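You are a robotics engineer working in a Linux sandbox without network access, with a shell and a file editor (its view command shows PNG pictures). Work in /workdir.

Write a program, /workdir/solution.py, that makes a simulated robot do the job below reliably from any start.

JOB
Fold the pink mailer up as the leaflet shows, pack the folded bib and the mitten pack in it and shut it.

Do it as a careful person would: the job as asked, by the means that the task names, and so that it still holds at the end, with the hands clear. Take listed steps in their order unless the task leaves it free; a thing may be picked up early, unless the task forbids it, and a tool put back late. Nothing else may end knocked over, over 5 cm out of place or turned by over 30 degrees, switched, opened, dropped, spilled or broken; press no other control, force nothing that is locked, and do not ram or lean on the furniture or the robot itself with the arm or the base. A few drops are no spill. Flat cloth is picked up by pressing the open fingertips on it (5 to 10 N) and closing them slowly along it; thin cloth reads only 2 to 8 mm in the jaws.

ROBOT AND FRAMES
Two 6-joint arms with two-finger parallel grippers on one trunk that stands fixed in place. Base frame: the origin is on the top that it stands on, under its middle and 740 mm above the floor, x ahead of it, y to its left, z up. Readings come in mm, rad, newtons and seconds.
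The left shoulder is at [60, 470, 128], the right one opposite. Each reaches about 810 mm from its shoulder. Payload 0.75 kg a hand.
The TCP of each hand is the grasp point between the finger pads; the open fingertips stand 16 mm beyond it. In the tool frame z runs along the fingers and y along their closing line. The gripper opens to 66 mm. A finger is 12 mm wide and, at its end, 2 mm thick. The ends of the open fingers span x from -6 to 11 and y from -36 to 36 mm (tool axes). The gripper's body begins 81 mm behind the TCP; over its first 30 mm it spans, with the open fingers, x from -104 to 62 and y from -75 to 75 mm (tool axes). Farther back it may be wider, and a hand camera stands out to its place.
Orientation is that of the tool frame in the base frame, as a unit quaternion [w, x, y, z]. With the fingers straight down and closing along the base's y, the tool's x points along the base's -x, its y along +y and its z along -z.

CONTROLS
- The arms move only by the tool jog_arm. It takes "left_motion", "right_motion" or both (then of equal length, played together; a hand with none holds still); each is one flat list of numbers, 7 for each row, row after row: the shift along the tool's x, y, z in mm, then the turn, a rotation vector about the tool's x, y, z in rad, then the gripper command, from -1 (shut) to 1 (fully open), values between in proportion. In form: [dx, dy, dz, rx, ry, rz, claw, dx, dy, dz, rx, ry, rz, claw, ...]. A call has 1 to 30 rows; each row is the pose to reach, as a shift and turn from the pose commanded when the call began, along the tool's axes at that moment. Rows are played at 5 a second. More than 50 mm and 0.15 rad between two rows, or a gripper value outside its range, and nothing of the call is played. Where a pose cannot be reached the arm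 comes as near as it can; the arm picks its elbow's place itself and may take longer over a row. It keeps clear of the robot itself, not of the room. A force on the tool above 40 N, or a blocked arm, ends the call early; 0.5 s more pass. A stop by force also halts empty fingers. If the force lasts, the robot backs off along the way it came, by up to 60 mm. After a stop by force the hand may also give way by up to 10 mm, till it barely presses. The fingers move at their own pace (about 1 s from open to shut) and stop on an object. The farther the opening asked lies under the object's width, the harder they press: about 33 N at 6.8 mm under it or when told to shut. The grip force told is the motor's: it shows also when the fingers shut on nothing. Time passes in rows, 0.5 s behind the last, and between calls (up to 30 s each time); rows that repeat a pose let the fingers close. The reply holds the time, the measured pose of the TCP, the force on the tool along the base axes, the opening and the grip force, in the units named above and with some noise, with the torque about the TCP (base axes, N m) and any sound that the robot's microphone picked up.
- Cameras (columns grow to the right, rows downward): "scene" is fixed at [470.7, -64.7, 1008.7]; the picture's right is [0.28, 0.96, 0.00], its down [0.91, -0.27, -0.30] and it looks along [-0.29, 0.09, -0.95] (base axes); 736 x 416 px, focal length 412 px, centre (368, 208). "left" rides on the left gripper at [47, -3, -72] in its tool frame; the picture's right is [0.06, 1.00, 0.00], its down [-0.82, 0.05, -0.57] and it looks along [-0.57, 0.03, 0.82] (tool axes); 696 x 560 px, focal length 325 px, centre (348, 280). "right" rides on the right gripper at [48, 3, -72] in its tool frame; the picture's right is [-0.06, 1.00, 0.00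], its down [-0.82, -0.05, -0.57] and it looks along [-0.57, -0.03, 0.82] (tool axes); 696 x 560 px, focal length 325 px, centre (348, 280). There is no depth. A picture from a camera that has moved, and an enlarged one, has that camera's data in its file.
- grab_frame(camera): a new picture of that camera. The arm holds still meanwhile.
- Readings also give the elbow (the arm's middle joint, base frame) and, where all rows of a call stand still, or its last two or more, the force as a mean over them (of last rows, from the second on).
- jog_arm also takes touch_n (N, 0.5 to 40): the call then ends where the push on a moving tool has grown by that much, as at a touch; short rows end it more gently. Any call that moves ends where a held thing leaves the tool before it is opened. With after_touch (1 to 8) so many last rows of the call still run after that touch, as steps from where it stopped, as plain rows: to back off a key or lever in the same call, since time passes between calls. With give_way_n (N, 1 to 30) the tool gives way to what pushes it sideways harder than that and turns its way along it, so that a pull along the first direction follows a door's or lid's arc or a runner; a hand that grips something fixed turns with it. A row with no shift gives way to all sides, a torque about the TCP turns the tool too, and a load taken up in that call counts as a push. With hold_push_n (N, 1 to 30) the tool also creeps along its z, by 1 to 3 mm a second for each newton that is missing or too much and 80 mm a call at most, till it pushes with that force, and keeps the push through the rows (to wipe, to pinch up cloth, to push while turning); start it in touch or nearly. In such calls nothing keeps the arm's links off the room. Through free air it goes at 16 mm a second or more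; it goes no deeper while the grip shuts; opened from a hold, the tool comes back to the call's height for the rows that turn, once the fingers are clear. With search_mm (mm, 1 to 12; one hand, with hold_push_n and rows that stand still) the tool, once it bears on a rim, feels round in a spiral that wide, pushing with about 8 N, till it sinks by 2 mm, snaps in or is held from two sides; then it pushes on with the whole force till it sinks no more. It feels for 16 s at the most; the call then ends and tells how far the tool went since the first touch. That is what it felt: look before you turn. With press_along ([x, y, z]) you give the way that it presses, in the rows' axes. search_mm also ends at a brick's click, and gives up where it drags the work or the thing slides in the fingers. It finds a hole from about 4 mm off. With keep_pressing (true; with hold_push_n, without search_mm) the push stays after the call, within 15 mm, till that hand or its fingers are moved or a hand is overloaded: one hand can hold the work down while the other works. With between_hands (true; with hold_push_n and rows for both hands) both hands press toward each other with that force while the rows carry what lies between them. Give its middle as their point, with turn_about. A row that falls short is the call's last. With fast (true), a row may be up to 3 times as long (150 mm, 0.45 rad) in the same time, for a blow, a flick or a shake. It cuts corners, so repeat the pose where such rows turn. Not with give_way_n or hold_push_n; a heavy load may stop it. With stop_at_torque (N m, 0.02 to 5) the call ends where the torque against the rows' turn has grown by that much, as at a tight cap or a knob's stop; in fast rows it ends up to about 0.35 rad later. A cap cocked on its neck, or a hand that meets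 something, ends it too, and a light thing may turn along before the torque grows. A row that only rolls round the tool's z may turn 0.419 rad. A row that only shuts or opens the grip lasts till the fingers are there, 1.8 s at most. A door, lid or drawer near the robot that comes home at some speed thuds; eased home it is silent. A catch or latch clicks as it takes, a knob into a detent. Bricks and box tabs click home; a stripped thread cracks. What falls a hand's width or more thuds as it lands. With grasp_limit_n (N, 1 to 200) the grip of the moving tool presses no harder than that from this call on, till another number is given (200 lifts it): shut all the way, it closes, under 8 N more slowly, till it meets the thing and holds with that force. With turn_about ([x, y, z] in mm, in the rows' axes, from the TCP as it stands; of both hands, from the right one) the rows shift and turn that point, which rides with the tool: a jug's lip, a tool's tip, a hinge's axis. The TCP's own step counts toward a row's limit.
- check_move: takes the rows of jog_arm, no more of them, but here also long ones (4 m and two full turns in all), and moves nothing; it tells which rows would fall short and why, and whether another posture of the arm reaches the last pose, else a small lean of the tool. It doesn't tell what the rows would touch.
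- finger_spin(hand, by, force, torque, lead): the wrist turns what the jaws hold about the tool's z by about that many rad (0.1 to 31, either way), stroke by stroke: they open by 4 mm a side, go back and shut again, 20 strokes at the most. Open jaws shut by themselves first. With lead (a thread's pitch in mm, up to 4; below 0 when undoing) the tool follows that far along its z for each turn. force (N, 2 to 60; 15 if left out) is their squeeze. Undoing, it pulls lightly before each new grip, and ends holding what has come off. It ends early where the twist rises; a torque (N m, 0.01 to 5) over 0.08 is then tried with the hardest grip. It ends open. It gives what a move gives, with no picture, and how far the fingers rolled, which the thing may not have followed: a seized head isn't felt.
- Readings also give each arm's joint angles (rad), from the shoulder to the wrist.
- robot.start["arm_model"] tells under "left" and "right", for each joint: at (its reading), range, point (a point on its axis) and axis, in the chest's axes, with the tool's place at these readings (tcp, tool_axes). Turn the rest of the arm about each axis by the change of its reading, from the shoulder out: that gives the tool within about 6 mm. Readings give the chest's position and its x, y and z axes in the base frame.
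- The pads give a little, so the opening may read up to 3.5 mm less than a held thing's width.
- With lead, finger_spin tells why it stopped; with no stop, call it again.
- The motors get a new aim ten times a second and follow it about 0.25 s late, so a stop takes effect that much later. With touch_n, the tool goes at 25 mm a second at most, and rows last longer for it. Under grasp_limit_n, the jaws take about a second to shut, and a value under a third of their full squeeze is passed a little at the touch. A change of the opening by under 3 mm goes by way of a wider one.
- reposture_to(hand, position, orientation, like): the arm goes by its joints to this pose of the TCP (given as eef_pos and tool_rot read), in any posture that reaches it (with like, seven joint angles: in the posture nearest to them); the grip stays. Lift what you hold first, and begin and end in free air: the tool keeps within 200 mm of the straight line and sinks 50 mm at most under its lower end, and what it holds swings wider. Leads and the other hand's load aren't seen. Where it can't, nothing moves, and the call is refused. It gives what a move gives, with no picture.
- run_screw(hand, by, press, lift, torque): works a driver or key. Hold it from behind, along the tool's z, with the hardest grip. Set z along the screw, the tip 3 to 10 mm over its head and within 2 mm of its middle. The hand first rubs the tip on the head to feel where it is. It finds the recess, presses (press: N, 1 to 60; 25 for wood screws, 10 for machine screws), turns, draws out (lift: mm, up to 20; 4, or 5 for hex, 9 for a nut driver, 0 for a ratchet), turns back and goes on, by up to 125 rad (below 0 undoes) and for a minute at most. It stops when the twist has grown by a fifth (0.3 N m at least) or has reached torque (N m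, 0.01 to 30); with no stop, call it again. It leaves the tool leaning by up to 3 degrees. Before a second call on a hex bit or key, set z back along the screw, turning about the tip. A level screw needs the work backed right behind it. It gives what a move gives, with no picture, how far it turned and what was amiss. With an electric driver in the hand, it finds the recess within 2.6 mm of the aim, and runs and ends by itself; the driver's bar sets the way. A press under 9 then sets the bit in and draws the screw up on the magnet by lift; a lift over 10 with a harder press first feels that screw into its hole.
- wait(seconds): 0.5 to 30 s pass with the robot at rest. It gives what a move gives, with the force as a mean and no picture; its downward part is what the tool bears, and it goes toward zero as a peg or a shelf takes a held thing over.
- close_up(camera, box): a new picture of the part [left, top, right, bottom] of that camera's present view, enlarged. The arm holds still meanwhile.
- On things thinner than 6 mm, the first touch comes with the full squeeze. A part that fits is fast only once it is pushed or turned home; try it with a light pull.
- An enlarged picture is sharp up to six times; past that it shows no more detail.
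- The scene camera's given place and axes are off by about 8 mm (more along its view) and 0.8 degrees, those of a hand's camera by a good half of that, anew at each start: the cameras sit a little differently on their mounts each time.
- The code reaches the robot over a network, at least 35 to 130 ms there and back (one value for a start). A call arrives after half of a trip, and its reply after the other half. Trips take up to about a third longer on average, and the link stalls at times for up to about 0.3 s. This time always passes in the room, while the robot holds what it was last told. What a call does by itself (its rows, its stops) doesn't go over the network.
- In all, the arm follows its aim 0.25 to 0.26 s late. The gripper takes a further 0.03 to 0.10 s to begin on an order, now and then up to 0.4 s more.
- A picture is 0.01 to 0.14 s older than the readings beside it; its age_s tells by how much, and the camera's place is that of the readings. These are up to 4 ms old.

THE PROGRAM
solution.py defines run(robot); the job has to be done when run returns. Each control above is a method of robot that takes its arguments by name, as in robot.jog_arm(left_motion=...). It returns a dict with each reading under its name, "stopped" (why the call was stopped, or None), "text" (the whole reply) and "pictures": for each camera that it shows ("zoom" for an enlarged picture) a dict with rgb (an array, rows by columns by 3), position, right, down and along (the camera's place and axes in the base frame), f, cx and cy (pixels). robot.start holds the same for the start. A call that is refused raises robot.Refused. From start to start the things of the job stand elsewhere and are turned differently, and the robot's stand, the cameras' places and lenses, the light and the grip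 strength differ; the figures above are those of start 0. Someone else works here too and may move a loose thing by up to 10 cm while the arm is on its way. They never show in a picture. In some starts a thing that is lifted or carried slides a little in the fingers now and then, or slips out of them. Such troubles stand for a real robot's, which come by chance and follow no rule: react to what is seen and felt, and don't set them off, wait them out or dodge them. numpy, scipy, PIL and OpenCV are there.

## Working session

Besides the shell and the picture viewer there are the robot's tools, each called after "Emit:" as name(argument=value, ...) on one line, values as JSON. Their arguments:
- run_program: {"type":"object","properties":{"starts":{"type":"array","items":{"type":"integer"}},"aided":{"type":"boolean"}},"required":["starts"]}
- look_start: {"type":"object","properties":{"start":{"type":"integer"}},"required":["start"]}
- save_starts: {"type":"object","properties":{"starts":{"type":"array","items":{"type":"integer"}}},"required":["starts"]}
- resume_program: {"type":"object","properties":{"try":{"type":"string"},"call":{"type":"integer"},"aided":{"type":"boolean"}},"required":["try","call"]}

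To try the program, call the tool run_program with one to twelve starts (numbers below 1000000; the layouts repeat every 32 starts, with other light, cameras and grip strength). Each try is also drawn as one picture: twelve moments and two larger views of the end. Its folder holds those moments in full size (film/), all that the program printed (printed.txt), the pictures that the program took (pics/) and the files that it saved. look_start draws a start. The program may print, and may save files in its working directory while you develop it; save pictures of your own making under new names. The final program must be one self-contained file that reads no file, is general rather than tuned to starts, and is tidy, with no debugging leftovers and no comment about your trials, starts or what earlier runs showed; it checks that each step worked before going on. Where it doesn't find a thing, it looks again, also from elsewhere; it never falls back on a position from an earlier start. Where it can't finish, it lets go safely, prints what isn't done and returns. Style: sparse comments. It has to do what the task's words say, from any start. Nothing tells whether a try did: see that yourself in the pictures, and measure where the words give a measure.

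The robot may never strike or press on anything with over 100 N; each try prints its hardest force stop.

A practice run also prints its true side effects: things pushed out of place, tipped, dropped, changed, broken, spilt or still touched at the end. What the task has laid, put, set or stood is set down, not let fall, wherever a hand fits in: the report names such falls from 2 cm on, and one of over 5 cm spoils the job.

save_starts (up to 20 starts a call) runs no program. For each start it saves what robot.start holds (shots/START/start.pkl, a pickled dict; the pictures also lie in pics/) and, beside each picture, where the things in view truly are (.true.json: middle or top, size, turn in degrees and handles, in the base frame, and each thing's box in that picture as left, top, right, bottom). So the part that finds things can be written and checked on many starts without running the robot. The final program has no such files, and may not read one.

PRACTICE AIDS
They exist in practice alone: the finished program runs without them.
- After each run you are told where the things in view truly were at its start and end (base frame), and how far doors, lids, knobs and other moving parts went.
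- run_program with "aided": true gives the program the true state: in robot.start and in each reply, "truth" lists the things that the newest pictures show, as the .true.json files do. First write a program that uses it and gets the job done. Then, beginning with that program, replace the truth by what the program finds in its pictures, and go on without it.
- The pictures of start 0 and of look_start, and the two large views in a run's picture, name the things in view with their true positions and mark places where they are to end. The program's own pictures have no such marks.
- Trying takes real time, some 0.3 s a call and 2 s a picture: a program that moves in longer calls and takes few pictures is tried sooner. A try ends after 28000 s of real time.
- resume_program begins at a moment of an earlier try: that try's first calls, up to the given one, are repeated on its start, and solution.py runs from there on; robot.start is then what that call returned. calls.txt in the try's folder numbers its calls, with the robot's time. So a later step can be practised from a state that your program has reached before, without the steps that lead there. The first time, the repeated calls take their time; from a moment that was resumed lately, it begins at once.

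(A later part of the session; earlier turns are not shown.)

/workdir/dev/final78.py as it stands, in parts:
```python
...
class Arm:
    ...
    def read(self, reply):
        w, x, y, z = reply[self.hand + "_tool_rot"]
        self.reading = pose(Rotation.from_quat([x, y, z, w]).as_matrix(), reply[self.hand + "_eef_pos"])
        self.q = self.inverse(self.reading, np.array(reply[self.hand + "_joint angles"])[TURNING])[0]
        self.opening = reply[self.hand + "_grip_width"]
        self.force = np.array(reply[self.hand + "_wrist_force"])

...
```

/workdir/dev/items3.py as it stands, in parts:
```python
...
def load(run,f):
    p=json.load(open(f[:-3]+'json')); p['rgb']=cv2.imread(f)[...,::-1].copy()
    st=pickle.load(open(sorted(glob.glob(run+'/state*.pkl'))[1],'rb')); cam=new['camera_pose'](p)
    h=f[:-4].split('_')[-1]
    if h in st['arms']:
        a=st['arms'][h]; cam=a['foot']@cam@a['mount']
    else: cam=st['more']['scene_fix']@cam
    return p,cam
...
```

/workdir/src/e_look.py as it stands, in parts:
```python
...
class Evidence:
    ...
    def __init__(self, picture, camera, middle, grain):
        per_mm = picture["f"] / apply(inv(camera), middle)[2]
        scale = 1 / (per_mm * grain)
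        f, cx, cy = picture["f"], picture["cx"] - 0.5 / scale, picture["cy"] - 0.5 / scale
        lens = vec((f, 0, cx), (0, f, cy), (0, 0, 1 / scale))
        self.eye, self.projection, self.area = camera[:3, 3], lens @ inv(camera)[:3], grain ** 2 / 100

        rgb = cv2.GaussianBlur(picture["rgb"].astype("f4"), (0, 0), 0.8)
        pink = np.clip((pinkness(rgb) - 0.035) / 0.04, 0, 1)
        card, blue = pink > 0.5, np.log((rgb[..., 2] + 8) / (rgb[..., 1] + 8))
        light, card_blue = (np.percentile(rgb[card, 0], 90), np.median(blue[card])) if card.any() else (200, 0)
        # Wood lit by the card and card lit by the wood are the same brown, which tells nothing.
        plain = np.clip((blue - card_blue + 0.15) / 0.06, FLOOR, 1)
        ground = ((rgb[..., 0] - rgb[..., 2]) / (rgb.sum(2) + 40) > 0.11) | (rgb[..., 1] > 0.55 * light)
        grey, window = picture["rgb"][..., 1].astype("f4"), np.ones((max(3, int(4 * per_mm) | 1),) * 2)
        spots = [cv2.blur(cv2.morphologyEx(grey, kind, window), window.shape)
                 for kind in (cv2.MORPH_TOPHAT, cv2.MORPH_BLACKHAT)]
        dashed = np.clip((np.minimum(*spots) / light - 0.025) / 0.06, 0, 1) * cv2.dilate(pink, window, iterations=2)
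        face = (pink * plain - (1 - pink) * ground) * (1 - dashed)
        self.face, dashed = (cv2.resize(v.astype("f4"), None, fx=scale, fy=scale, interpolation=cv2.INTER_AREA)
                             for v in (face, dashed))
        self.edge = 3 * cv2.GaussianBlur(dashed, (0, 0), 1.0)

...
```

```bash
cd /workdir && python3 - <<'E'
f='src/e_look.py'; s=open(f).read()
old='''        # Wood lit by the card and card lit by the wood are the same brown, which tells nothing.
        plain = np.clip((blue - card_blue + 0.15) / 0.06, FLOOR, 1)
'''
new='''        # In the shade, wood lit by the card and card lit by the wood are the same brown, which tells nothing.
        brown = (blue < card_blue - 0.12) & (rgb[..., 0] < 0.55 * light) & (FLOOR == 0)
'''
assert old in s; s=s.replace(old,new).replace('(pink * plain - ','(pink * ~brown - ')
open(f,'w').write(s)
E
time python3 dev/v8.py "078*/see*" "073*/see*" "072*/see*" "066*/see*" "060*/see*" "058*/see*" "06[1-5]_start64/see*" | cut -c1-170
```

```text
1853 looks 591 with changed evidence
078_515 329 [-1.3 -2.1  0.5] > [-1.5 -0.1  0.2] 0.97>0.97 c12  right side
078_515 337 [-1.9 -0.6  0.8] > [-0.2  0.6  0. ] 0.94>0.96 c42 ro:18>43/49 ri:26>2/1 right side
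078_515 343 [-1.1 -0.   0. ] > [-1.6 -0.2  0. ] 0.95>0.97 c34 ro:9>44/49 rt:38>-0/1 left side right side
078_515 350 [-1.  -3.5  0.5] > [-0.6 -3.4  0.6] 0.95>0.97 c40 ro:10>46/49 rt:42>-0/1 right side
078_515 357 [-1.8 -1.7  0. ] > [-2.  -1.4  0.2] 0.95>0.97 c46 ro:18>47/49 rt:28>-2/1 right side
078_515 363 [ 0.  -2.5  0. ] > [-0.2 -2.8  0. ] 0.95>0.97 c38 ro:14>48/49 ri:37>1/1 left side right side
073_303 196 [-0.4  2.1  0.6] > [-0.9  0.1 -0.1] 0.99>0.99 c4 
073_313 153 [ 1.6 -0.7 -0.8] > [-0.9 -0.4 -0.4] 0.98>0.98 c23  back
073_313 159 [-1.5  0.  -1.3] > [ 0.  -1.4 -1. ] 0.97>0.98 c4 
073_313 339 [-1.3  0.7 -0.2] > [ 0.2 -0.7 -0.2] 0.97>0.98 c3 
073_313 371 [-1.5 -0.1  0.6] > [-1.9 -0.4 -0.7] 0.99>0.99 c5  flap
073_313 429 [ 2.2 -0.8  0.1] > [ 1.2 -1.8  0.1] 0.97>0.98 c4 lid:82>88/91 lid
073_313 431 [-2.   2.3  1.2] > [-3.   4.8  1.5] 0.98>0.98 c3  lid
073_314 190 [0.9 0.7 0.7] > [-0.  -1.2  0.6] 0.99>0.99 c4  left front ear left back ear right front ear right back ear
073_316 447 [ 1.5 -0.2  0.1] > [ 1.9 -1.2 -1.3] 0.99>0.98 c3 lid:93>88/91 lid
073_316 449 [-1.4  3.7  0.4] > [-1.9  5.3  0.8] 0.96>0.96 c3 lid:90>86/91 lid
073_317 338 [ 3.6 -0.1  0.7] > [2.2 2.1 0.7] 0.98>0.99 c3 
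073_317 429 [-0.4  3.1 -0.6] > [-2.   4.9  0.4] 0.96>0.97 c6  lid
073_319 431 [ 0.5 -1.3  1.1] > [0.9 0.7 0.4] 0.99>0.99 c6  lid
072_213 386 [-1.2 -1.   0.5] > [0.6 0.1 0.4] 0.98>0.98 c28 
072_214 535 [ 1.3 -0.3 -0.5] > [ 1.3 -0.3 -0.5] 0.97>0.97 c4 lid:86>90/84 lid
072_215 378 [ 0.6  0.3 -0.4] > [-0.4 -0.3  0.9] 0.99>0.99 c4  flap
072_215 441 [-0.9  2.1  1.3] > [-1.8  4.   2.1] 0.96>0.97 c3  lid
072_217 461 [ 2.2 -0.2 -0.4] > [ 1.6 -0.1 -0.3] 0.98>0.99 c3 lid:86>90/83 lid
072_217 484 [ 1.2 -1.1 -0.1] > [ 2.1 -1.1 -0.7] 0.99>0.99 c3 lid:33>90/83 lid
072_217 506 [-0.5 -0.7 -0.2] > [ 0.9 -0.6  0.2] 0.99>0.99 c3 lid:32>90/79 flap:105>93/99 lid
072_217 529 [ 0.6 -0.1 -0.9] > [ 2.1 -1.1 -0.2] 0.99>0.98 c3 lid:91>86/84 lid
072_239 356 [ 1.2  1.9 -0. ] > [ 0.7 -0.1 -0.3] 0.97>0.99 c7  flap
066_100 167 [ 0.   0.6 -0.1] > [-1.   2.6 -0.1] 0.99>0.98 c3  left front ear
066_102 375 [ 1.1 -0.9 -0.4] > [-0.3 -2.5 -0.7] 0.98>0.99 c8  flap
066_117 154 [1.3 2.1 0.2] > [-0.2  0.1 -0.3] 0.98>0.99 c9  back
066_117 197 [ 0.2 -0.6 -0.3] > [-1.1  1.5 -0.5] 0.99>0.99 c3 
066_117 378 [ 1.9  0.1 -0.3] > [-0.3  1.8  0.4] 0.98>0.99 c21 
060_64 410 [ 2.3 -1.6 -0.4] > [ 1.8 -1.6  0.4] 0.98>0.98 c29 ro:28>45/44 right side
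060_64 491 [ 2.4 -1.5 -0. ] > [ 0.4 -0.   0.5] 0.99>0.99 c38  flap
060_67 474 [-2.2  1.4 -0.1] > [-2.3  3.6 -0.1] 0.97>0.97 c22  right wing
060_76 317 [ 0.5 -0.3 -0. ] > [-0.5  1.7 -0. ] 0.99>0.99 c3 
060_76 401 [-0.5 -1.7  0.5] > [-2.   0.3  0.2] 0.96>0.96 c23  right wing
060_86 147 [-0.3  1.   0.5] > [-0.3 -1.5  0.8] 0.98>0.98 c4 
060_89 176 [ 0.2 -2.1 -0.5] > [-0.3  0.4 -0.5] 0.97>0.97 c4  back
060_91 471 [ 0.2 -0.8  0.8] > [ 0.3 -3.   0.8] 0.98>0.98 c5  lid
060_92 143 [ 1.6 -1.5 -1.1] > [-0.4  0.5 -0.6] 0.97>0.97 c10  back
058_38 176 [ 0.7  0.7 -0. ] > [ 0.2 -1.3 -0. ] 0.99>0.99 c3  left front ear left back ear right front ear right back ear
058_40 460 [-2.1  3.6 -0.1] > [-3.9  5.2 -0.2] 0.99>0.99 c3  lid
058_50 349 [ 0.3 -0.9 -0.5] > [ 1.2  1.  -0.1] 0.98>0.98 c3  flap
058_50 438 [-0.2  0.8  0.3] > [-0.   0.5  0.9] 0.98>0.98 c3 flap:69>78/75 lid
058_53 146 [-0.6 -1.4 -0.3] > [-0.6  0.6 -0.3] 0.98>0.99 c3 front:90>87/90
058_53 298 [-1.5  1.8  0.7] > [-0.6 -0.   0.8] 0.98>0.99 c11 
058_53 401 [-0.1  2.2  0.3] > [0.2 3.1 0.5] 0.99>0.99 c4 lid:92>95/91 lid
058_63 421 [-3.5  1.4  2.8] > [-3.   3.9  2.1] 0.98>0.98 c4  lid
064_64 108 [-0.9 -4.9 -2.6] > [-3.1 -5.4 -4.7] 0.91>0.84 c6  left front ear
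rms [1.09 1.39 0.53 3.17 3.76 0.92 1.05 5.99 5.1  5.34 1.07 1.97 1.94 4.79 4.43 2.04 3.41 3.25 2.53]
rms [1.13 1.64 0.57 1.53 3.75 0.98 1.05 6.   5.11 5.34 1.07 1.96 1.93 4.8  4.43 2.06 1.   2.07 1.8 ]
real	3m29.476s
user	6m25.454s
sys	0m28.421s
```

```bash
cd /workdir && sed -i 's/ & (FLOOR == 0)//' src/e_look.py && rm -f runs/078_start515/see*.pkl && python3 - <<'E'
import pickle,numpy as np,glob,json
R=pickle.load(open('/tmp/v8.pkl','rb'))
for k in(0,1):
    L=np.array([(r[1][k][0][3],r[1][k][0][4]) for r in R if r[3]==('lid',) and r[4] and r[2][3]>89.5]); print(len(L),np.sort(L[:,0])[:6],np.sort(L[:,1])[:4])
ran={int(d.split('start')[-1]) for d in glob.glob('runs/0[5-7]*_start*')}
for f in sorted(glob.glob('shots/*/pics/000_scene.json'),key=lambda f:int(f.split('/')[1])):
    d=json.load(open(f)); s=int(f.split('/')[1])
    if d['along'][2]>-.86: print(s,s in ran,d['position'],d['along'],d['f'])
print(len(glob.glob('shots/*')))
for f in sorted(glob.glob('runs/0[67][58]_*/pics/000_scene.json')):
    d=json.load(open(f))
    if d['along'][2]>-.86: print(f[5:17],d['position'],d['along'],d['f'])
E
python3 dev/final.py; cp solution.py dev/final79.py; diff dev/final78.py solution.py
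```

```text
40 [85.46692594 88.8177825  89.11110779 89.1880113  89.5        90.        ] [90.01090293 92.02647688 92.49283531 93.        ]
40 [85.73506247 86.         89.         89.43430012 89.5        89.5       ] [90.01090293 92.         92.02647688 93.        ]
6 True [555.8, -454.2, 898.0] [-0.3455, 0.4149, -0.8417] 523.4
17 True [624.0, -645.4, 655.3] [-0.4382, 0.6562, -0.6143] 451.1
52
078_start515 [860.4, -701.0, 853.8] [-0.5709, 0.5743, -0.5868] 571.5
unused: ['run', '__getitem__']
leftover: [] semicolons: []
1795 lines; longest 126 0
952c952,955
<         light = np.percentile(rgb[..., 0][pink > 0.5], 90) if pink.max() > 0.5 else 200
---
>         card, blue = pink > 0.5, np.log((rgb[..., 2] + 8) / (rgb[..., 1] + 8))
>         light, card_blue = (np.percentile(rgb[card, 0], 90), np.median(blue[card])) if card.any() else (200, 0)
>         # In the shade, wood lit by the card and card lit by the wood are the same brown, which tells nothing.
>         brown = (blue < card_blue - 0.12) & (rgb[..., 0] < 0.55 * light)
958c961
<         face = (pink - (1 - pink) * ground) * (1 - dashed)
---
>         face = (pink * ~brown - (1 - pink) * ground) * (1 - dashed)
```

Emit:
save_starts(starts=[600,601,602,603,604,605,606,607,608,609,610,611,612,613,614,615,616,617,618,619])

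```text
shots/600: start.pkl, pics/000_scene.true.json, pics/000_right.true.json, pics/000_left.true.json
shots/601: start.pkl, pics/000_scene.true.json, pics/000_right.true.json, pics/000_left.true.json
shots/602: start.pkl, pics/000_scene.true.json, pics/000_right.true.json, pics/000_left.true.json
shots/603: start.pkl, pics/000_scene.true.json, pics/000_right.true.json, pics/000_left.true.json
shots/604: start.pkl, pics/000_scene.true.json, pics/000_right.true.json, pics/000_left.true.json
shots/605: start.pkl, pics/000_scene.true.json, pics/000_right.true.json, pics/000_left.true.json
shots/606: start.pkl, pics/000_scene.true.json, pics/000_right.true.json, pics/000_left.true.json
shots/607: start.pkl, pics/000_scene.true.json, pics/000_right.true.json, pics/000_left.true.json
shots/608: start.pkl, pics/000_scene.true.json, pics/000_right.true.json, pics/000_left.true.json
shots/609: start.pkl, pics/000_scene.true.json, pics/000_right.true.json, pics/000_left.true.json
shots/610: start.pkl, pics/000_scene.true.json, pics/000_right.true.json, pics/000_left.true.json
shots/611: start.pkl, pics/000_scene.true.json, pics/000_right.true.json, pics/000_left.true.json
shots/612: start.pkl, pics/000_scene.true.json, pics/000_right.true.json, pics/000_left.true.json
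shots/613: start.pkl, pics/000_scene.true.json, pics/000_right.true.json, pics/000_left.true.json
shots/614: start.pkl, pics/000_scene.true.json, pics/000_right.true.json, pics/000_left.true.json
shots/615: start.pkl, pics/000_scene.true.json, pics/000_right.true.json, pics/000_left.true.json
shots/616: start.pkl, pics/000_scene.true.json, pics/000_right.true.json, pics/000_left.true.json
shots/617: start.pkl, pics/000_scene.true.json, pics/000_right.true.json, pics/000_left.true.json
shots/618: start.pkl, pics/000_scene.true.json, pics/000_right.true.json, pics/000_left.true.json
shots/619: start.pkl, pics/000_scene.true.json, pics/000_right.true.json, pics/000_left.true.json
```

Emit:
save_starts(starts=[620,621,622,623,624,625,626,627,628,629,630,631,632,633,634,635,636,637,638,639])

```text
shots/620: start.pkl, pics/000_scene.true.json, pics/000_right.true.json, pics/000_left.true.json
shots/621: start.pkl, pics/000_scene.true.json, pics/000_right.true.json, pics/000_left.true.json
shots/622: start.pkl, pics/000_scene.true.json, pics/000_right.true.json, pics/000_left.true.json
shots/623: start.pkl, pics/000_scene.true.json, pics/000_right.true.json, pics/000_left.true.json
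shots/624: start.pkl, pics/000_scene.true.json, pics/000_right.true.json, pics/000_left.true.json
shots/625: start.pkl, pics/000_scene.true.json, pics/000_right.true.json, pics/000_left.true.json
shots/626: start.pkl, pics/000_scene.true.json, pics/000_right.true.json, pics/000_left.true.json
shots/627: start.pkl, pics/000_scene.true.json, pics/000_right.true.json, pics/000_left.true.json
shots/628: start.pkl, pics/000_scene.true.json, pics/000_right.true.json, pics/000_left.true.json
shots/629: start.pkl, pics/000_scene.true.json, pics/000_right.true.json, pics/000_left.true.json
shots/630: start.pkl, pics/000_scene.true.json, pics/000_right.true.json, pics/000_left.true.json
shots/631: start.pkl, pics/000_scene.true.json, pics/000_right.true.json, pics/000_left.true.json
shots/632: start.pkl, pics/000_scene.true.json, pics/000_right.true.json, pics/000_left.true.json
shots/633: start.pkl, pics/000_scene.true.json, pics/000_right.true.json, pics/000_left.true.json
shots/634: start.pkl, pics/000_scene.true.json, pics/000_right.true.json, pics/000_left.true.json
shots/635: start.pkl, pics/000_scene.true.json, pics/000_right.true.json, pics/000_left.true.json
shots/636: start.pkl, pics/000_scene.true.json, pics/000_right.true.json, pics/000_left.true.json
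shots/637: start.pkl, pics/000_scene.true.json, pics/000_right.true.json, pics/000_left.true.json
shots/638: start.pkl, pics/000_scene.true.json, pics/000_right.true.json, pics/000_left.true.json
shots/639: start.pkl, pics/000_scene.true.json, pics/000_right.true.json, pics/000_left.true.json
```

Emit:
save_starts(starts=[640,641,642,643,644,645,646,647,648,649,650,651,652,653,654,655,656,657,658,659])

```text
shots/640: start.pkl, pics/000_scene.true.json, pics/000_right.true.json, pics/000_left.true.json
shots/641: start.pkl, pics/000_scene.true.json, pics/000_right.true.json, pics/000_left.true.json
shots/642: start.pkl, pics/000_scene.true.json, pics/000_right.true.json, pics/000_left.true.json
shots/643: start.pkl, pics/000_scene.true.json, pics/000_right.true.json, pics/000_left.true.json
shots/644: start.pkl, pics/000_scene.true.json, pics/000_right.true.json, pics/000_left.true.json
shots/645: start.pkl, pics/000_scene.true.json, pics/000_right.true.json, pics/000_left.true.json
shots/646: start.pkl, pics/000_scene.true.json, pics/000_right.true.json, pics/000_left.true.json
shots/647: start.pkl, pics/000_scene.true.json, pics/000_right.true.json, pics/000_left.true.json
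shots/648: start.pkl, pics/000_scene.true.json, pics/000_right.true.json, pics/000_left.true.json
shots/649: start.pkl, pics/000_scene.true.json, pics/000_right.true.json, pics/000_left.true.json
shots/650: start.pkl, pics/000_scene.true.json, pics/000_right.true.json, pics/000_left.true.json
shots/651: start.pkl, pics/000_scene.true.json, pics/000_right.true.json, pics/000_left.true.json
shots/652: start.pkl, pics/000_scene.true.json, pics/000_right.true.json, pics/000_left.true.json
shots/653: start.pkl, pics/000_scene.true.json, pics/000_right.true.json, pics/000_left.true.json
shots/654: start.pkl, pics/000_scene.true.json, pics/000_right.true.json, pics/000_left.true.json
shots/655: start.pkl, pics/000_scene.true.json, pics/000_right.true.json, pics/000_left.true.json
shots/656: start.pkl, pics/000_scene.true.json, pics/000_right.true.json, pics/000_left.true.json
shots/657: start.pkl, pics/000_scene.true.json, pics/000_right.true.json, pics/000_left.true.json
shots/658: start.pkl, pics/000_scene.true.json, pics/000_right.true.json, pics/000_left.true.json
shots/659: start.pkl, pics/000_scene.true.json, pics/000_right.true.json, pics/000_left.true.json
```

```bash
cd /workdir && python3 - <<'E'
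import glob,json
L=[(json.load(open(f)),int(f.split('/')[1])) for f in glob.glob('shots/[36]??/pics/000_scene.json')]
for d,s in sorted(L,key=lambda r:-r[0]['along'][2])[:16]: print(s,s%32,d['position'],d['along'],d['f'])
print()
for d,s in sorted(L,key=lambda r:-r[0]['position'][1])[:4]+sorted(L,key=lambda r:r[0]['position'][0])[:3]+sorted(L,key=lambda r:r[0]['f']/r[0]['position'][2])[:3]: print(s,s%32,d['position'],d['along'],d['f'])
E
```

```text
602 26 [767.4, -906.9, 917.3] [-0.3509, 0.7019, -0.6199] 571.5
608 0 [538.0, -615.4, 706.1] [-0.3285, 0.6551, -0.6803] 408.9
641 1 [615.6, 251.1, 1246.1] [-0.3195, -0.2206, -0.9216] 571.5
358 6 [673.3, -103.1, 1328.8] [-0.3818, 0.0369, -0.9235] 571.5
357 5 [430.9, 185.7, 983.7] [-0.3278, -0.1897, -0.9255] 512.5
614 6 [539.0, -91.9, 1005.9] [-0.3706, 0.0332, -0.9282] 536.0
359 7 [441.1, -280.1, 1023.5] [-0.2432, 0.277, -0.9296] 479.6
620 12 [385.5, -161.9, 967.5] [-0.2977, 0.1937, -0.9348] 488.8
352 0 [604.2, -195.0, 1319.2] [-0.3087, 0.1728, -0.9353] 539.0
603 27 [586.8, 127.9, 1340.2] [-0.2881, -0.1786, -0.9408] 571.5
638 30 [565.4, 260.3, 1293.9] [-0.2555, -0.2073, -0.9443] 571.5
613 5 [389.2, 164.6, 999.7] [-0.2788, -0.1651, -0.9461] 505.2
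658 18 [352.3, 386.4, 1022.4] [-0.1482, -0.2817, -0.948] 343.3
642 2 [315.0, 268.6, 958.3] [-0.1199, -0.2941, -0.9482] 571.5
646 6 [601.2, -260.7, 1341.0] [-0.2713, 0.1593, -0.9492] 571.5
618 10 [390.1, -206.7, 1021.3] [-0.2266, 0.2144, -0.9501] 394.3

633 25 [464.7, 420.2, 1371.4] [-0.1658, -0.2503, -0.9539] 489.3
658 18 [352.3, 386.4, 1022.4] [-0.1482, -0.2817, -0.948] 343.3
356 4 [556.5, 366.8, 1344.1] [-0.1915, -0.2379, -0.9522] 571.5
345 25 [431.0, 308.9, 1038.3] [-0.1589, -0.2242, -0.9615] 335.7
628 20 [188.3, -17.7, 1008.4] [-0.095, 0.0719, -0.9929] 484.3
622 14 [269.7, 136.1, 1010.9] [-0.0697, -0.1872, -0.9798] 335.9
654 14 [273.9, 118.6, 1012.8] [-0.1076, -0.1775, -0.9782] 307.5
624 16 [361.2, 6.5, 1072.7] [-0.1337, -0.0938, -0.9866] 296.3
626 18 [333.6, 146.2, 1081.8] [-0.0866, -0.1019, -0.991] 304.5
601 25 [320.5, 100.9, 1093.0] [-0.0527, -0.0257, -0.9983] 326.3
```

```bash
cd /workdir && cmp solution.py dev/final79.py && echo same && ls runs | tail -3
```

```text
same
078_start517
078_start518
078_start519
```

Emit:
run_program(starts=[515,602,608,658,624,633])

```text
start 515: the program ran to its end; ended at 1038 s after 449 calls; force stops 0; side effects: none; picture: runs/082_start515/film.png
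truly, at the start (base frame, mm): pink mailer middle [238.0, 10.0, 2.0], turned 94.0 degrees; folded bib middle [68.0, -264.0, 9.0], turned -169.0 degrees; pink mailer inside top [234.0, 9.0, 3.0], turned 94.0 degrees; mitten pack middle [58.0, 320.0, 9.0], turned 35.0 degrees; pink mailer left outer wall middle [247.0, -110.0, 2.0], turned to -0.0 degrees (shut 90.0, open 0.0); pink mailer left wall top middle [249.0, -145.0, 2.0], turned to 0.0 degrees (shut 90.0, open 0.0); pink mailer left inner wall middle [252.0, -179.0, 2.0], turned to 0.0 degrees (shut 90.0, open 0.0); pink mailer left front ear middle [330.0, -92.0, 2.0], turned to -0.0 degrees (shut 90.0, open 0.0); pink mailer right front ear middle [313.0, 124.0, 2.0], turned to -0.0 degrees (shut 90.0, open 0.0); pink mailer left back ear middle [162.0, -105.0, 2.0], turned to 0.0 degrees (shut 90.0, open 0.0); pink mailer front wall middle [323.0, 16.0, 2.0], turned to 0.0 degrees (shut 90.0, open 0.0); pink mailer right wall top middle [226.0, 164.0, 2.0], turned to 0.0 degrees (shut 90.0, open 0.0); pink mailer right inner wall middle [223.0, 198.0, 2.0], turned to 0.0 degrees (shut 90.0, open 0.0); pink mailer right outer wall middle [229.0, 129.0, 2.0], turned to -0.0 degrees (shut 90.0, open 0.0); pink mailer back wall middle [152.0, 3.0, 2.0], turned to -0.0 degrees (shut 90.0, open 0.0); pink mailer left lid wing middle [76.0, -103.0, 2.0], turned to 0.0 degrees (shut 90.0, open 0.0)
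truly, at the end (base frame, mm): pink mailer middle [228.0, 16.0, 2.0], turned 96.0 degrees; folded bib middle [217.0, 14.0, 12.0], turned -84.0 degrees; pink mailer inside top [224.0, 16.0, 3.0], turned 96.0 degrees; mitten pack middle [217.0, 17.0, 29.0], turned 97.0 degrees; pink mailer right wall top middle [219.0, 101.0, 65.0], turned to 83.0 degrees (shut 90.0, open 0.0); pink mailer right front ear middle [249.0, 104.0, 32.0], turned to 89.5 degrees (shut 90.0, open 0.0); pink mailer right outer wall middle [218.0, 104.0, 33.0], turned to 89.6 degrees (shut 90.0, open 0.0); pink mailer right inner wall middle [219.0, 97.0, 34.0], turned to 96.3 degrees (shut 90.0, open 0.0); pink mailer right lid wing middle [219.0, 92.0, 39.0], turned to 92.2 degrees (shut 90.0, open 0.0); pink mailer left wall top middle [237.0, -68.0, 65.0], turned to 83.1 degrees (shut 90.0, open 0.0); pink mailer left outer wall middle [237.0, -72.0, 33.0], turned to 89.6 degrees (shut 90.0, open 0.0); pink mailer left inner wall middle [237.0, -64.0, 34.0], turned to 96.2 degrees (shut 90.0, open 0.0); pink mailer left back ear middle [208.0, -71.0, 31.0], turned to 89.5 degrees (shut 90.0, open 0.0); pink mailer left lid wing middle [235.0, -58.0, 39.0], turned to 94.8 degrees (shut 90.0, open 0.0); pink mailer lid middle [228.0, 16.0, 62.0], turned to 91.3 degrees (shut 90.0, open 0.0); pink mailer front wall middle [282.0, 22.0, 33.0], turned to 89.1 degrees (shut 90.0, open 0.0)
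truly, parts that move: pink mailer left outer wall turns from 90 (shut) to 0 (open) degrees: -0 at the start, -0 to 90.4 on the way, 89.6 at the end; pink mailer left wall top turns from 90 (shut) to 0 (open) degrees: 0 at the start, 0 to 83.4 on the way, 83.1 at the end; pink mailer left inner wall turns from 90 (shut) to 0 (open) degrees: 0 at the start, 0 to 109.4 on the way, 96.2 at the end; pink mailer left front ear turns from 90 (shut) to 0 (open) degrees: -0 at the start, -24.7 to 159.4 on the way, 89.5 at the end; pink mailer right front ear turns from 90 (shut) to 0 (open) degrees: -0 at the start, -29.8 to 158.1 on the way, 89.5 at the end; pink mailer left back ear turns from 90 (shut) to 0 (open) degrees: 0 at the start, -34.2 to 162.4 on the way, 89.5 at the end; pink mailer front wall turns from 90 (shut) to 0 (open) degrees: 0 at the start, 0 to 147.3 on the way, 89.1 at the end; pink mailer right wall top turns from 90 (shut) to 0 (open) degrees: 0 at the start, 0 to 83.7 on the way, 83 at the end
The mailer is packed and shut.

start 602: the program ran to its end; ended at 1068 s after 445 calls; force stops 0; side effects: none; picture: runs/082_start602/film.png
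truly, at the start (base frame, mm): pink mailer middle [204.0, 52.0, 2.0], turned 72.0 degrees; folded bib middle [150.0, -323.0, 9.0], turned -60.0 degrees; pink mailer inside top [200.0, 53.0, 3.0], turned 72.0 degrees; mitten pack middle [298.0, 346.0, 9.0], turned -174.0 degrees; pink mailer left front ear middle [250.0, -77.0, 2.0], turned to -0.0 degrees (shut 90.0, open 0.0); pink mailer front wall middle [285.0, 26.0, 2.0], turned to 0.0 degrees (shut 90.0, open 0.0); pink mailer right inner wall middle [262.0, 232.0, 2.0], turned to 0.0 degrees (shut 90.0, open 0.0); pink mailer right wall top middle [252.0, 200.0, 2.0], turned to 0.0 degrees (shut 90.0, open 0.0); pink mailer left outer wall middle [167.0, -62.0, 2.0], turned to -0.0 degrees (shut 90.0, open 0.0); pink mailer right front ear middle [317.0, 130.0, 2.0], turned to -0.0 degrees (shut 90.0, open 0.0); pink mailer left wall top middle [156.0, -95.0, 2.0], turned to 0.0 degrees (shut 90.0, open 0.0); pink mailer right outer wall middle [241.0, 166.0, 2.0], turned to -0.0 degrees (shut 90.0, open 0.0); pink mailer left inner wall middle [145.0, -128.0, 2.0], turned to 0.0 degrees (shut 90.0, open 0.0); pink mailer left back ear middle [90.0, -25.0, 2.0], turned to 0.0 degrees (shut 90.0, open 0.0); pink mailer back wall middle [122.0, 79.0, 2.0], turned to -0.0 degrees (shut 90.0, open 0.0); pink mailer right lid wing middle [73.0, 200.0, 2.0], turned to 0.0 degrees (shut 90.0, open 0.0)
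truly, at the end (base frame, mm): pink mailer middle [231.0, 23.0, 2.0], turned 97.0 degrees; folded bib middle [221.0, 20.0, 12.0], turned -85.0 degrees; pink mailer inside top [227.0, 22.0, 3.0], turned 97.0 degrees; mitten pack middle [220.0, 24.0, 29.0], turned 97.0 degrees; pink mailer right wall top middle [221.0, 108.0, 65.0], turned to 85.5 degrees (shut 90.0, open 0.0); pink mailer right front ear middle [252.0, 111.0, 32.0], turned to 89.5 degrees (shut 90.0, open 0.0); pink mailer right outer wall middle [221.0, 111.0, 33.0], turned to 89.6 degrees (shut 90.0, open 0.0); pink mailer right inner wall middle [222.0, 104.0, 34.0], turned to 93.8 degrees (shut 90.0, open 0.0); pink mailer right lid wing middle [221.0, 98.0, 39.0], turned to 94.5 degrees (shut 90.0, open 0.0); pink mailer left wall top middle [240.0, -62.0, 65.0], turned to 83.3 degrees (shut 90.0, open 0.0); pink mailer left outer wall middle [241.0, -65.0, 33.0], turned to 89.6 degrees (shut 90.0, open 0.0); pink mailer left inner wall middle [240.0, -58.0, 34.0], turned to 96.0 degrees (shut 90.0, open 0.0); pink mailer left back ear middle [211.0, -65.0, 31.0], turned to 89.5 degrees (shut 90.0, open 0.0); pink mailer left lid wing middle [238.0, -53.0, 39.0], turned to 92.6 degrees (shut 90.0, open 0.0); pink mailer lid middle [231.0, 23.0, 62.0], turned to 91.3 degrees (shut 90.0, open 0.0); pink mailer front wall middle [285.0, 29.0, 33.0], turned to 89.1 degrees (shut 90.0, open 0.0)
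truly, parts that move: pink mailer left front ear turns from 90 (shut) to 0 (open) degrees: -0 at the start, -30.4 to 162.3 on the way, 89.5 at the end; pink mailer front wall turns from 90 (shut) to 0 (open) degrees: 0 at the start, 0 to 147.2 on the way, 89.1 at the end; pink mailer right inner wall turns from 90 (shut) to 0 (open) degrees: 0 at the start, 0 to 109.9 on the way, 93.8 at the end; pink mailer right wall top turns from 90 (shut) to 0 (open) degrees: 0 at the start, 0 to 86.1 on the way, 85.5 at the end; pink mailer left outer wall turns from 90 (shut) to 0 (open) degrees: -0 at the start, -0 to 90.5 on the way, 89.6 at the end; pink mailer right front ear turns from 90 (shut) to 0 (open) degrees: -0 at the start, -24.5 to 160.1 on the way, 89.5 at the end; pink mailer left wall top turns from 90 (shut) to 0 (open) degrees: 0 at the start, 0 to 83.6 on the way, 83.3 at the end; pink mailer right outer wall turns from 90 (shut) to 0 (open) degrees: -0 at the start, -0 to 90.4 on the way, 89.6 at the end
The mailer is packed and shut.

start 608: the program ran to its end; ended at 1038 s after 440 calls; force stops 0; side effects: none; picture: runs/082_start608/film.png
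truly, at the start (base frame, mm): pink mailer middle [220.0, 46.0, 2.0], turned 124.0 degrees; folded bib middle [203.0, -349.0, 9.0], turned 58.0 degrees; pink mailer inside top [216.0, 43.0, 3.0], turned 124.0 degrees; mitten pack middle [119.0, 347.0, 9.0], turned -138.0 degrees; pink mailer left wall top middle [306.0, -83.0, 2.0], turned to 0.0 degrees (shut 90.0, open 0.0); pink mailer left inner wall middle [325.0, -111.0, 2.0], turned to 0.0 degrees (shut 90.0, open 0.0); pink mailer left outer wall middle [286.0, -54.0, 2.0], turned to -0.0 degrees (shut 90.0, open 0.0); pink mailer left front ear middle [350.0, 2.0, 2.0], turned to -0.0 degrees (shut 90.0, open 0.0); pink mailer left back ear middle [210.0, -91.0, 2.0], turned to 0.0 degrees (shut 90.0, open 0.0); pink mailer front wall middle [290.0, 93.0, 2.0], turned to 0.0 degrees (shut 90.0, open 0.0); pink mailer back wall middle [148.0, -2.0, 2.0], turned to -0.0 degrees (shut 90.0, open 0.0); pink mailer left lid wing middle [135.0, -132.0, 2.0], turned to 0.0 degrees (shut 90.0, open 0.0); pink mailer right outer wall middle [153.0, 145.0, 2.0], turned to -0.0 degrees (shut 90.0, open 0.0); pink mailer right wall top middle [133.0, 174.0, 2.0], turned to 0.0 degrees (shut 90.0, open 0.0); pink mailer right inner wall middle [114.0, 203.0, 2.0], turned to 0.0 degrees (shut 90.0, open 0.0); pink mailer lid middle [79.0, -49.0, 2.0], turned to -0.0 degrees (shut 90.0, open 0.0)
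truly, at the end (base frame, mm): pink mailer middle [244.0, 20.0, 2.0], turned 96.0 degrees; folded bib middle [235.0, 16.0, 12.0], turned 96.0 degrees; pink mailer inside top [240.0, 20.0, 3.0], turned 96.0 degrees; mitten pack middle [237.0, 23.0, 29.0], turned -83.0 degrees; pink mailer right wall top middle [235.0, 105.0, 65.0], turned to 85.2 degrees (shut 90.0, open 0.0); pink mailer right front ear middle [265.0, 108.0, 32.0], turned to 89.5 degrees (shut 90.0, open 0.0); pink mailer right outer wall middle [234.0, 108.0, 33.0], turned to 89.6 degrees (shut 90.0, open 0.0); pink mailer right inner wall middle [235.0, 101.0, 34.0], turned to 94.2 degrees (shut 90.0, open 0.0); pink mailer right lid wing middle [234.0, 96.0, 39.0], turned to 92.4 degrees (shut 90.0, open 0.0); pink mailer left wall top middle [253.0, -64.0, 65.0], turned to 83.5 degrees (shut 90.0, open 0.0); pink mailer left outer wall middle [254.0, -68.0, 33.0], turned to 89.6 degrees (shut 90.0, open 0.0); pink mailer left inner wall middle [253.0, -60.0, 34.0], turned to 95.8 degrees (shut 90.0, open 0.0); pink mailer left back ear middle [224.0, -67.0, 31.0], turned to 89.5 degrees (shut 90.0, open 0.0); pink mailer left lid wing middle [251.0, -55.0, 39.0], turned to 93.3 degrees (shut 90.0, open 0.0); pink mailer lid middle [244.0, 20.0, 62.0], turned to 91.3 degrees (shut 90.0, open 0.0); pink mailer front wall middle [298.0, 26.0, 33.0], turned to 89.1 degrees (shut 90.0, open 0.0)
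truly, parts that move: pink mailer left wall top turns from 90 (shut) to 0 (open) degrees: 0 at the start, 0 to 83.7 on the way, 83.5 at the end; pink mailer left inner wall turns from 90 (shut) to 0 (open) degrees: 0 at the start, -0.1 to 109.2 on the way, 95.8 at the end; pink mailer left outer wall turns from 90 (shut) to 0 (open) degrees: -0 at the start, -0 to 90.4 on the way, 89.6 at the end; pink mailer left front ear turns from 90 (shut) to 0 (open) degrees: -0 at the start, -24.8 to 160.5 on the way, 89.5 at the end; pink mailer left back ear turns from 90 (shut) to 0 (open) degrees: 0 at the start, -34.6 to 165.6 on the way, 89.5 at the end; pink mailer front wall turns from 90 (shut) to 0 (open) degrees: 0 at the start, 0 to 147.3 on the way, 89.1 at the end; pink mailer back wall turns from 90 (shut) to 0 (open) degrees: -0 at the start, -1.8 to 149.7 on the way, 91.2 at the end; pink mailer left lid wing turns from 90 (shut) to 0 (open) degrees: 0 at the start, 0 to 159.5 on the way, 93.3 at the end
The mailer is packed and shut.

start 658: the program ran to its end; ended at 1040 s after 448 calls; force stops 0; side effects: none; picture: runs/082_start658/film.png
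truly, at the start (base frame, mm): pink mailer middle [254.0, 45.0, 2.0], turned 73.0 degrees; folded bib middle [134.0, -291.0, 9.0], turned 36.0 degrees; pink mailer inside top [250.0, 47.0, 3.0], turned 73.0 degrees; mitten pack middle [251.0, 415.0, 9.0], turned 117.0 degrees; pink mailer left front ear middle [303.0, -83.0, 2.0], turned to -0.0 degrees (shut 90.0, open 0.0); pink mailer left outer wall middle [219.0, -69.0, 2.0], turned to -0.0 degrees (shut 90.0, open 0.0); pink mailer left wall top middle [209.0, -103.0, 2.0], turned to 0.0 degrees (shut 90.0, open 0.0); pink mailer front wall middle [335.0, 21.0, 2.0], turned to 0.0 degrees (shut 90.0, open 0.0); pink mailer left inner wall middle [199.0, -135.0, 2.0], turned to 0.0 degrees (shut 90.0, open 0.0); pink mailer right inner wall middle [309.0, 226.0, 2.0], turned to 0.0 degrees (shut 90.0, open 0.0); pink mailer left back ear middle [142.0, -34.0, 2.0], turned to 0.0 degrees (shut 90.0, open 0.0); pink mailer right wall top middle [299.0, 194.0, 2.0], turned to 0.0 degrees (shut 90.0, open 0.0); pink mailer right outer wall middle [289.0, 160.0, 2.0], turned to -0.0 degrees (shut 90.0, open 0.0); pink mailer right front ear middle [366.0, 125.0, 2.0], turned to -0.0 degrees (shut 90.0, open 0.0); pink mailer back wall middle [172.0, 71.0, 2.0], turned to -0.0 degrees (shut 90.0, open 0.0); pink mailer right back ear middle [205.0, 174.0, 2.0], turned to 0.0 degrees (shut 90.0, open 0.0)
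truly, at the end (base frame, mm): pink mailer middle [232.0, 21.0, 2.0], turned 96.0 degrees; folded bib middle [223.0, 15.0, 12.0], turned 95.0 degrees; pink mailer inside top [228.0, 20.0, 3.0], turned 96.0 degrees; mitten pack middle [220.0, 18.0, 29.0], turned 97.0 degrees; pink mailer right wall top middle [222.0, 105.0, 65.0], turned to 84.8 degrees (shut 90.0, open 0.0); pink mailer right front ear middle [253.0, 109.0, 32.0], turned to 89.7 degrees (shut 90.0, open 0.0); pink mailer right outer wall middle [222.0, 109.0, 33.0], turned to 89.6 degrees (shut 90.0, open 0.0); pink mailer right inner wall middle [223.0, 102.0, 34.0], turned to 94.5 degrees (shut 90.0, open 0.0); pink mailer right lid wing middle [222.0, 96.0, 39.0], turned to 92.9 degrees (shut 90.0, open 0.0); pink mailer left wall top middle [241.0, -64.0, 65.0], turned to 83.8 degrees (shut 90.0, open 0.0); pink mailer left outer wall middle [242.0, -67.0, 33.0], turned to 89.6 degrees (shut 90.0, open 0.0); pink mailer left front ear middle [272.0, -61.0, 32.0], turned to 89.5 degrees (shut 90.0, open 0.0); pink mailer left inner wall middle [241.0, -60.0, 34.0], turned to 95.5 degrees (shut 90.0, open 0.0); pink mailer left back ear middle [212.0, -67.0, 31.0], turned to 89.5 degrees (shut 90.0, open 0.0); pink mailer left lid wing middle [239.0, -55.0, 39.0], turned to 92.6 degrees (shut 90.0, open 0.0); pink mailer lid middle [232.0, 21.0, 62.0], turned to 91.2 degrees (shut 90.0, open 0.0)
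truly, parts that move: pink mailer left front ear turns from 90 (shut) to 0 (open) degrees: -0 at the start, -28.2 to 161.4 on the way, 89.5 at the end; pink mailer left outer wall turns from 90 (shut) to 0 (open) degrees: -0 at the start, -0 to 90.4 on the way, 89.6 at the end; pink mailer left wall top turns from 90 (shut) to 0 (open) degrees: 0 at the start, 0 to 84 on the way, 83.8 at the end; pink mailer front wall turns from 90 (shut) to 0 (open) degrees: 0 at the start, 0 to 146.2 on the way, 89.1 at the end; pink mailer left inner wall turns from 90 (shut) to 0 (open) degrees: 0 at the start, 0 to 108.3 on the way, 95.5 at the end; pink mailer right inner wall turns from 90 (shut) to 0 (open) degrees: 0 at the start, -0.1 to 108.9 on the way, 94.5 at the end; pink mailer left back ear turns from 90 (shut) to 0 (open) degrees: 0 at the start, -32.2 to 159.5 on the way, 89.5 at the end; pink mailer right wall top turns from 90 (shut) to 0 (open) degrees: 0 at the start, 0 to 85 on the way, 84.8 at the end
The mailer is packed and shut.

start 624: the program ran to its end; ended at 1034 s after 433 calls; force stops 0; side effects: none; picture: runs/082_start624/film.png
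truly, at the start (base frame, mm): pink mailer middle [171.0, -91.0, 2.0], turned 75.0 degrees; folded bib middle [251.0, -381.0, 9.0], turned -85.0 degrees; pink mailer inside top [168.0, -90.0, 3.0], turned 75.0 degrees; mitten pack middle [306.0, 247.0, 9.0], turned -78.0 degrees; pink mailer right front ear middle [281.0, -8.0, 2.0], turned to -0.0 degrees (shut 90.0, open 0.0); pink mailer right outer wall middle [203.0, 25.0, 2.0], turned to -0.0 degrees (shut 90.0, open 0.0); pink mailer right wall top middle [212.0, 58.0, 2.0], turned to 0.0 degrees (shut 90.0, open 0.0); pink mailer right inner wall middle [221.0, 91.0, 2.0], turned to 0.0 degrees (shut 90.0, open 0.0); pink mailer front wall middle [254.0, -114.0, 2.0], turned to 0.0 degrees (shut 90.0, open 0.0); pink mailer right back ear middle [119.0, 36.0, 2.0], turned to 0.0 degrees (shut 90.0, open 0.0); pink mailer back wall middle [89.0, -69.0, 2.0], turned to -0.0 degrees (shut 90.0, open 0.0); pink mailer left front ear middle [224.0, -218.0, 2.0], turned to -0.0 degrees (shut 90.0, open 0.0); pink mailer right lid wing middle [34.0, 50.0, 2.0], turned to 0.0 degrees (shut 90.0, open 0.0); pink mailer left outer wall middle [140.0, -207.0, 2.0], turned to -0.0 degrees (shut 90.0, open 0.0); pink mailer lid middle [8.0, -47.0, 2.0], turned to -0.0 degrees (shut 90.0, open 0.0); pink mailer left back ear middle [62.0, -174.0, 2.0], turned to 0.0 degrees (shut 90.0, open 0.0)
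truly, at the end (base frame, mm): pink mailer middle [236.0, 19.0, 2.0], turned 96.0 degrees; folded bib middle [227.0, 18.0, 12.0], turned -85.0 degrees; pink mailer inside top [232.0, 18.0, 3.0], turned 96.0 degrees; mitten pack middle [227.0, 16.0, 29.0], turned -85.0 degrees; pink mailer right wall top middle [228.0, 104.0, 65.0], turned to 86.3 degrees (shut 90.0, open 0.0); pink mailer right front ear middle [259.0, 107.0, 32.0], turned to 89.5 degrees (shut 90.0, open 0.0); pink mailer right outer wall middle [227.0, 107.0, 33.0], turned to 89.6 degrees (shut 90.0, open 0.0); pink mailer right inner wall middle [228.0, 100.0, 34.0], turned to 93.0 degrees (shut 90.0, open 0.0); pink mailer right lid wing middle [228.0, 94.0, 39.0], turned to 93.6 degrees (shut 90.0, open 0.0); pink mailer left wall top middle [245.0, -66.0, 65.0], turned to 83.3 degrees (shut 90.0, open 0.0); pink mailer left outer wall middle [245.0, -69.0, 33.0], turned to 89.6 degrees (shut 90.0, open 0.0); pink mailer left front ear middle [275.0, -63.0, 32.0], turned to 89.5 degrees (shut 90.0, open 0.0); pink mailer left inner wall middle [244.0, -62.0, 34.0], turned to 96.0 degrees (shut 90.0, open 0.0); pink mailer left back ear middle [215.0, -69.0, 31.0], turned to 89.5 degrees (shut 90.0, open 0.0); pink mailer left lid wing middle [243.0, -57.0, 39.0], turned to 92.9 degrees (shut 90.0, open 0.0); pink mailer lid middle [236.0, 19.0, 62.0], turned to 91.3 degrees (shut 90.0, open 0.0)
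truly, parts that move: pink mailer right front ear turns from 90 (shut) to 0 (open) degrees: -0 at the start, -23.9 to 160.4 on the way, 89.5 at the end; pink mailer right outer wall turns from 90 (shut) to 0 (open) degrees: -0 at the start, -0 to 90.5 on the way, 89.6 at the end; pink mailer right wall top turns from 90 (shut) to 0 (open) degrees: 0 at the start, -0.1 to 87.7 on the way, 86.3 at the end; pink mailer right inner wall turns from 90 (shut) to 0 (open) degrees: 0 at the start, -0.1 to 109.9 on the way, 93 at the end; pink mailer front wall turns from 90 (shut) to 0 (open) degrees: 0 at the start, 0 to 147 on the way, 88.2 at the end; pink mailer right back ear turns from 90 (shut) to 0 (open) degrees: 0 at the start, -32.9 to 160.4 on the way, 89.5 at the end; pink mailer back wall turns from 90 (shut) to 0 (open) degrees: -0 at the start, -1.9 to 149.3 on the way, 91.2 at the end; pink mailer left front ear turns from 90 (shut) to 0 (open) degrees: -0 at the start, -30 to 159.3 on the way, 89.5 at the end
The mailer is packed and shut.

start 633: the program ran to its end; ended at 1033 s after 436 calls; force stops 0; side effects: none; picture: runs/082_start633/film.png
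truly, at the start (base frame, mm): pink mailer middle [213.0, 45.0, 2.0], turned 59.0 degrees; folded bib middle [118.0, -285.0, 9.0], turned -178.0 degrees; pink mailer inside top [209.0, 47.0, 3.0], turned 59.0 degrees; mitten pack middle [284.0, 393.0, 9.0], turned 161.0 degrees; pink mailer front wall middle [286.0, 1.0, 2.0], turned to 0.0 degrees (shut 90.0, open 0.0); pink mailer right front ear middle [340.0, 96.0, 2.0], turned to -0.0 degrees (shut 90.0, open 0.0); pink mailer left front ear middle [230.0, -92.0, 2.0], turned to -0.0 degrees (shut 90.0, open 0.0); pink mailer right inner wall middle [309.0, 207.0, 2.0], turned to 0.0 degrees (shut 90.0, open 0.0); pink mailer right wall top middle [291.0, 178.0, 2.0], turned to 0.0 degrees (shut 90.0, open 0.0); pink mailer right outer wall middle [274.0, 148.0, 2.0], turned to -0.0 degrees (shut 90.0, open 0.0); pink mailer left outer wall middle [152.0, -59.0, 2.0], turned to -0.0 degrees (shut 90.0, open 0.0); pink mailer right back ear middle [195.0, 181.0, 2.0], turned to 0.0 degrees (shut 90.0, open 0.0); pink mailer left wall top middle [134.0, -89.0, 2.0], turned to 0.0 degrees (shut 90.0, open 0.0); pink mailer back wall middle [139.0, 88.0, 2.0], turned to -0.0 degrees (shut 90.0, open 0.0); pink mailer right lid wing middle [117.0, 217.0, 2.0], turned to 0.0 degrees (shut 90.0, open 0.0); pink mailer left inner wall middle [116.0, -118.0, 2.0], turned to 0.0 degrees (shut 90.0, open 0.0)
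truly, at the end (base frame, mm): pink mailer middle [229.0, 24.0, 2.0], turned 96.0 degrees; folded bib middle [220.0, 17.0, 12.0], turned -84.0 degrees; pink mailer inside top [225.0, 23.0, 3.0], turned 96.0 degrees; mitten pack middle [219.0, 23.0, 29.0], turned 97.0 degrees; pink mailer right wall top middle [220.0, 108.0, 65.0], turned to 85.4 degrees (shut 90.0, open 0.0); pink mailer right front ear middle [250.0, 112.0, 32.0], turned to 89.5 degrees (shut 90.0, open 0.0); pink mailer right outer wall middle [220.0, 112.0, 33.0], turned to 89.6 degrees (shut 90.0, open 0.0); pink mailer right inner wall middle [220.0, 104.0, 34.0], turned to 93.9 degrees (shut 90.0, open 0.0); pink mailer right lid wing middle [220.0, 98.0, 39.0], turned to 93.8 degrees (shut 90.0, open 0.0); pink mailer left wall top middle [239.0, -61.0, 65.0], turned to 83.4 degrees (shut 90.0, open 0.0); pink mailer left outer wall middle [239.0, -64.0, 33.0], turned to 89.6 degrees (shut 90.0, open 0.0); pink mailer left front ear middle [269.0, -58.0, 32.0], turned to 89.5 degrees (shut 90.0, open 0.0); pink mailer left inner wall middle [238.0, -57.0, 34.0], turned to 95.9 degrees (shut 90.0, open 0.0); pink mailer left back ear middle [209.0, -64.0, 31.0], turned to 89.5 degrees (shut 90.0, open 0.0); pink mailer left lid wing middle [237.0, -52.0, 39.0], turned to 93.0 degrees (shut 90.0, open 0.0); pink mailer lid middle [229.0, 24.0, 62.0], turned to 91.3 degrees (shut 90.0, open 0.0)
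truly, parts that move: pink mailer front wall turns from 90 (shut) to 0 (open) degrees: 0 at the start, -0.2 to 147.2 on the way, 89.1 at the end; pink mailer right front ear turns from 90 (shut) to 0 (open) degrees: -0 at the start, -24.4 to 160.1 on the way, 89.5 at the end; pink mailer left front ear turns from 90 (shut) to 0 (open) degrees: -0 at the start, -29.7 to 159.2 on the way, 89.5 at the end; pink mailer right inner wall turns from 90 (shut) to 0 (open) degrees: 0 at the start, -0.1 to 109.2 on the way, 93.9 at the end; pink mailer right wall top turns from 90 (shut) to 0 (open) degrees: 0 at the start, -0.1 to 85.6 on the way, 85.4 at the end; pink mailer right outer wall turns from 90 (shut) to 0 (open) degrees: -0 at the start, -0 to 90.5 on the way, 89.6 at the end; pink mailer left outer wall turns from 90 (shut) to 0 (open) degrees: -0 at the start, -0 to 90.4 on the way, 89.6 at the end; pink mailer right back ear turns from 90 (shut) to 0 (open) degrees: 0 at the start, -32.3 to 159.8 on the way, 89.5 at the end
The mailer is packed and shut.
```

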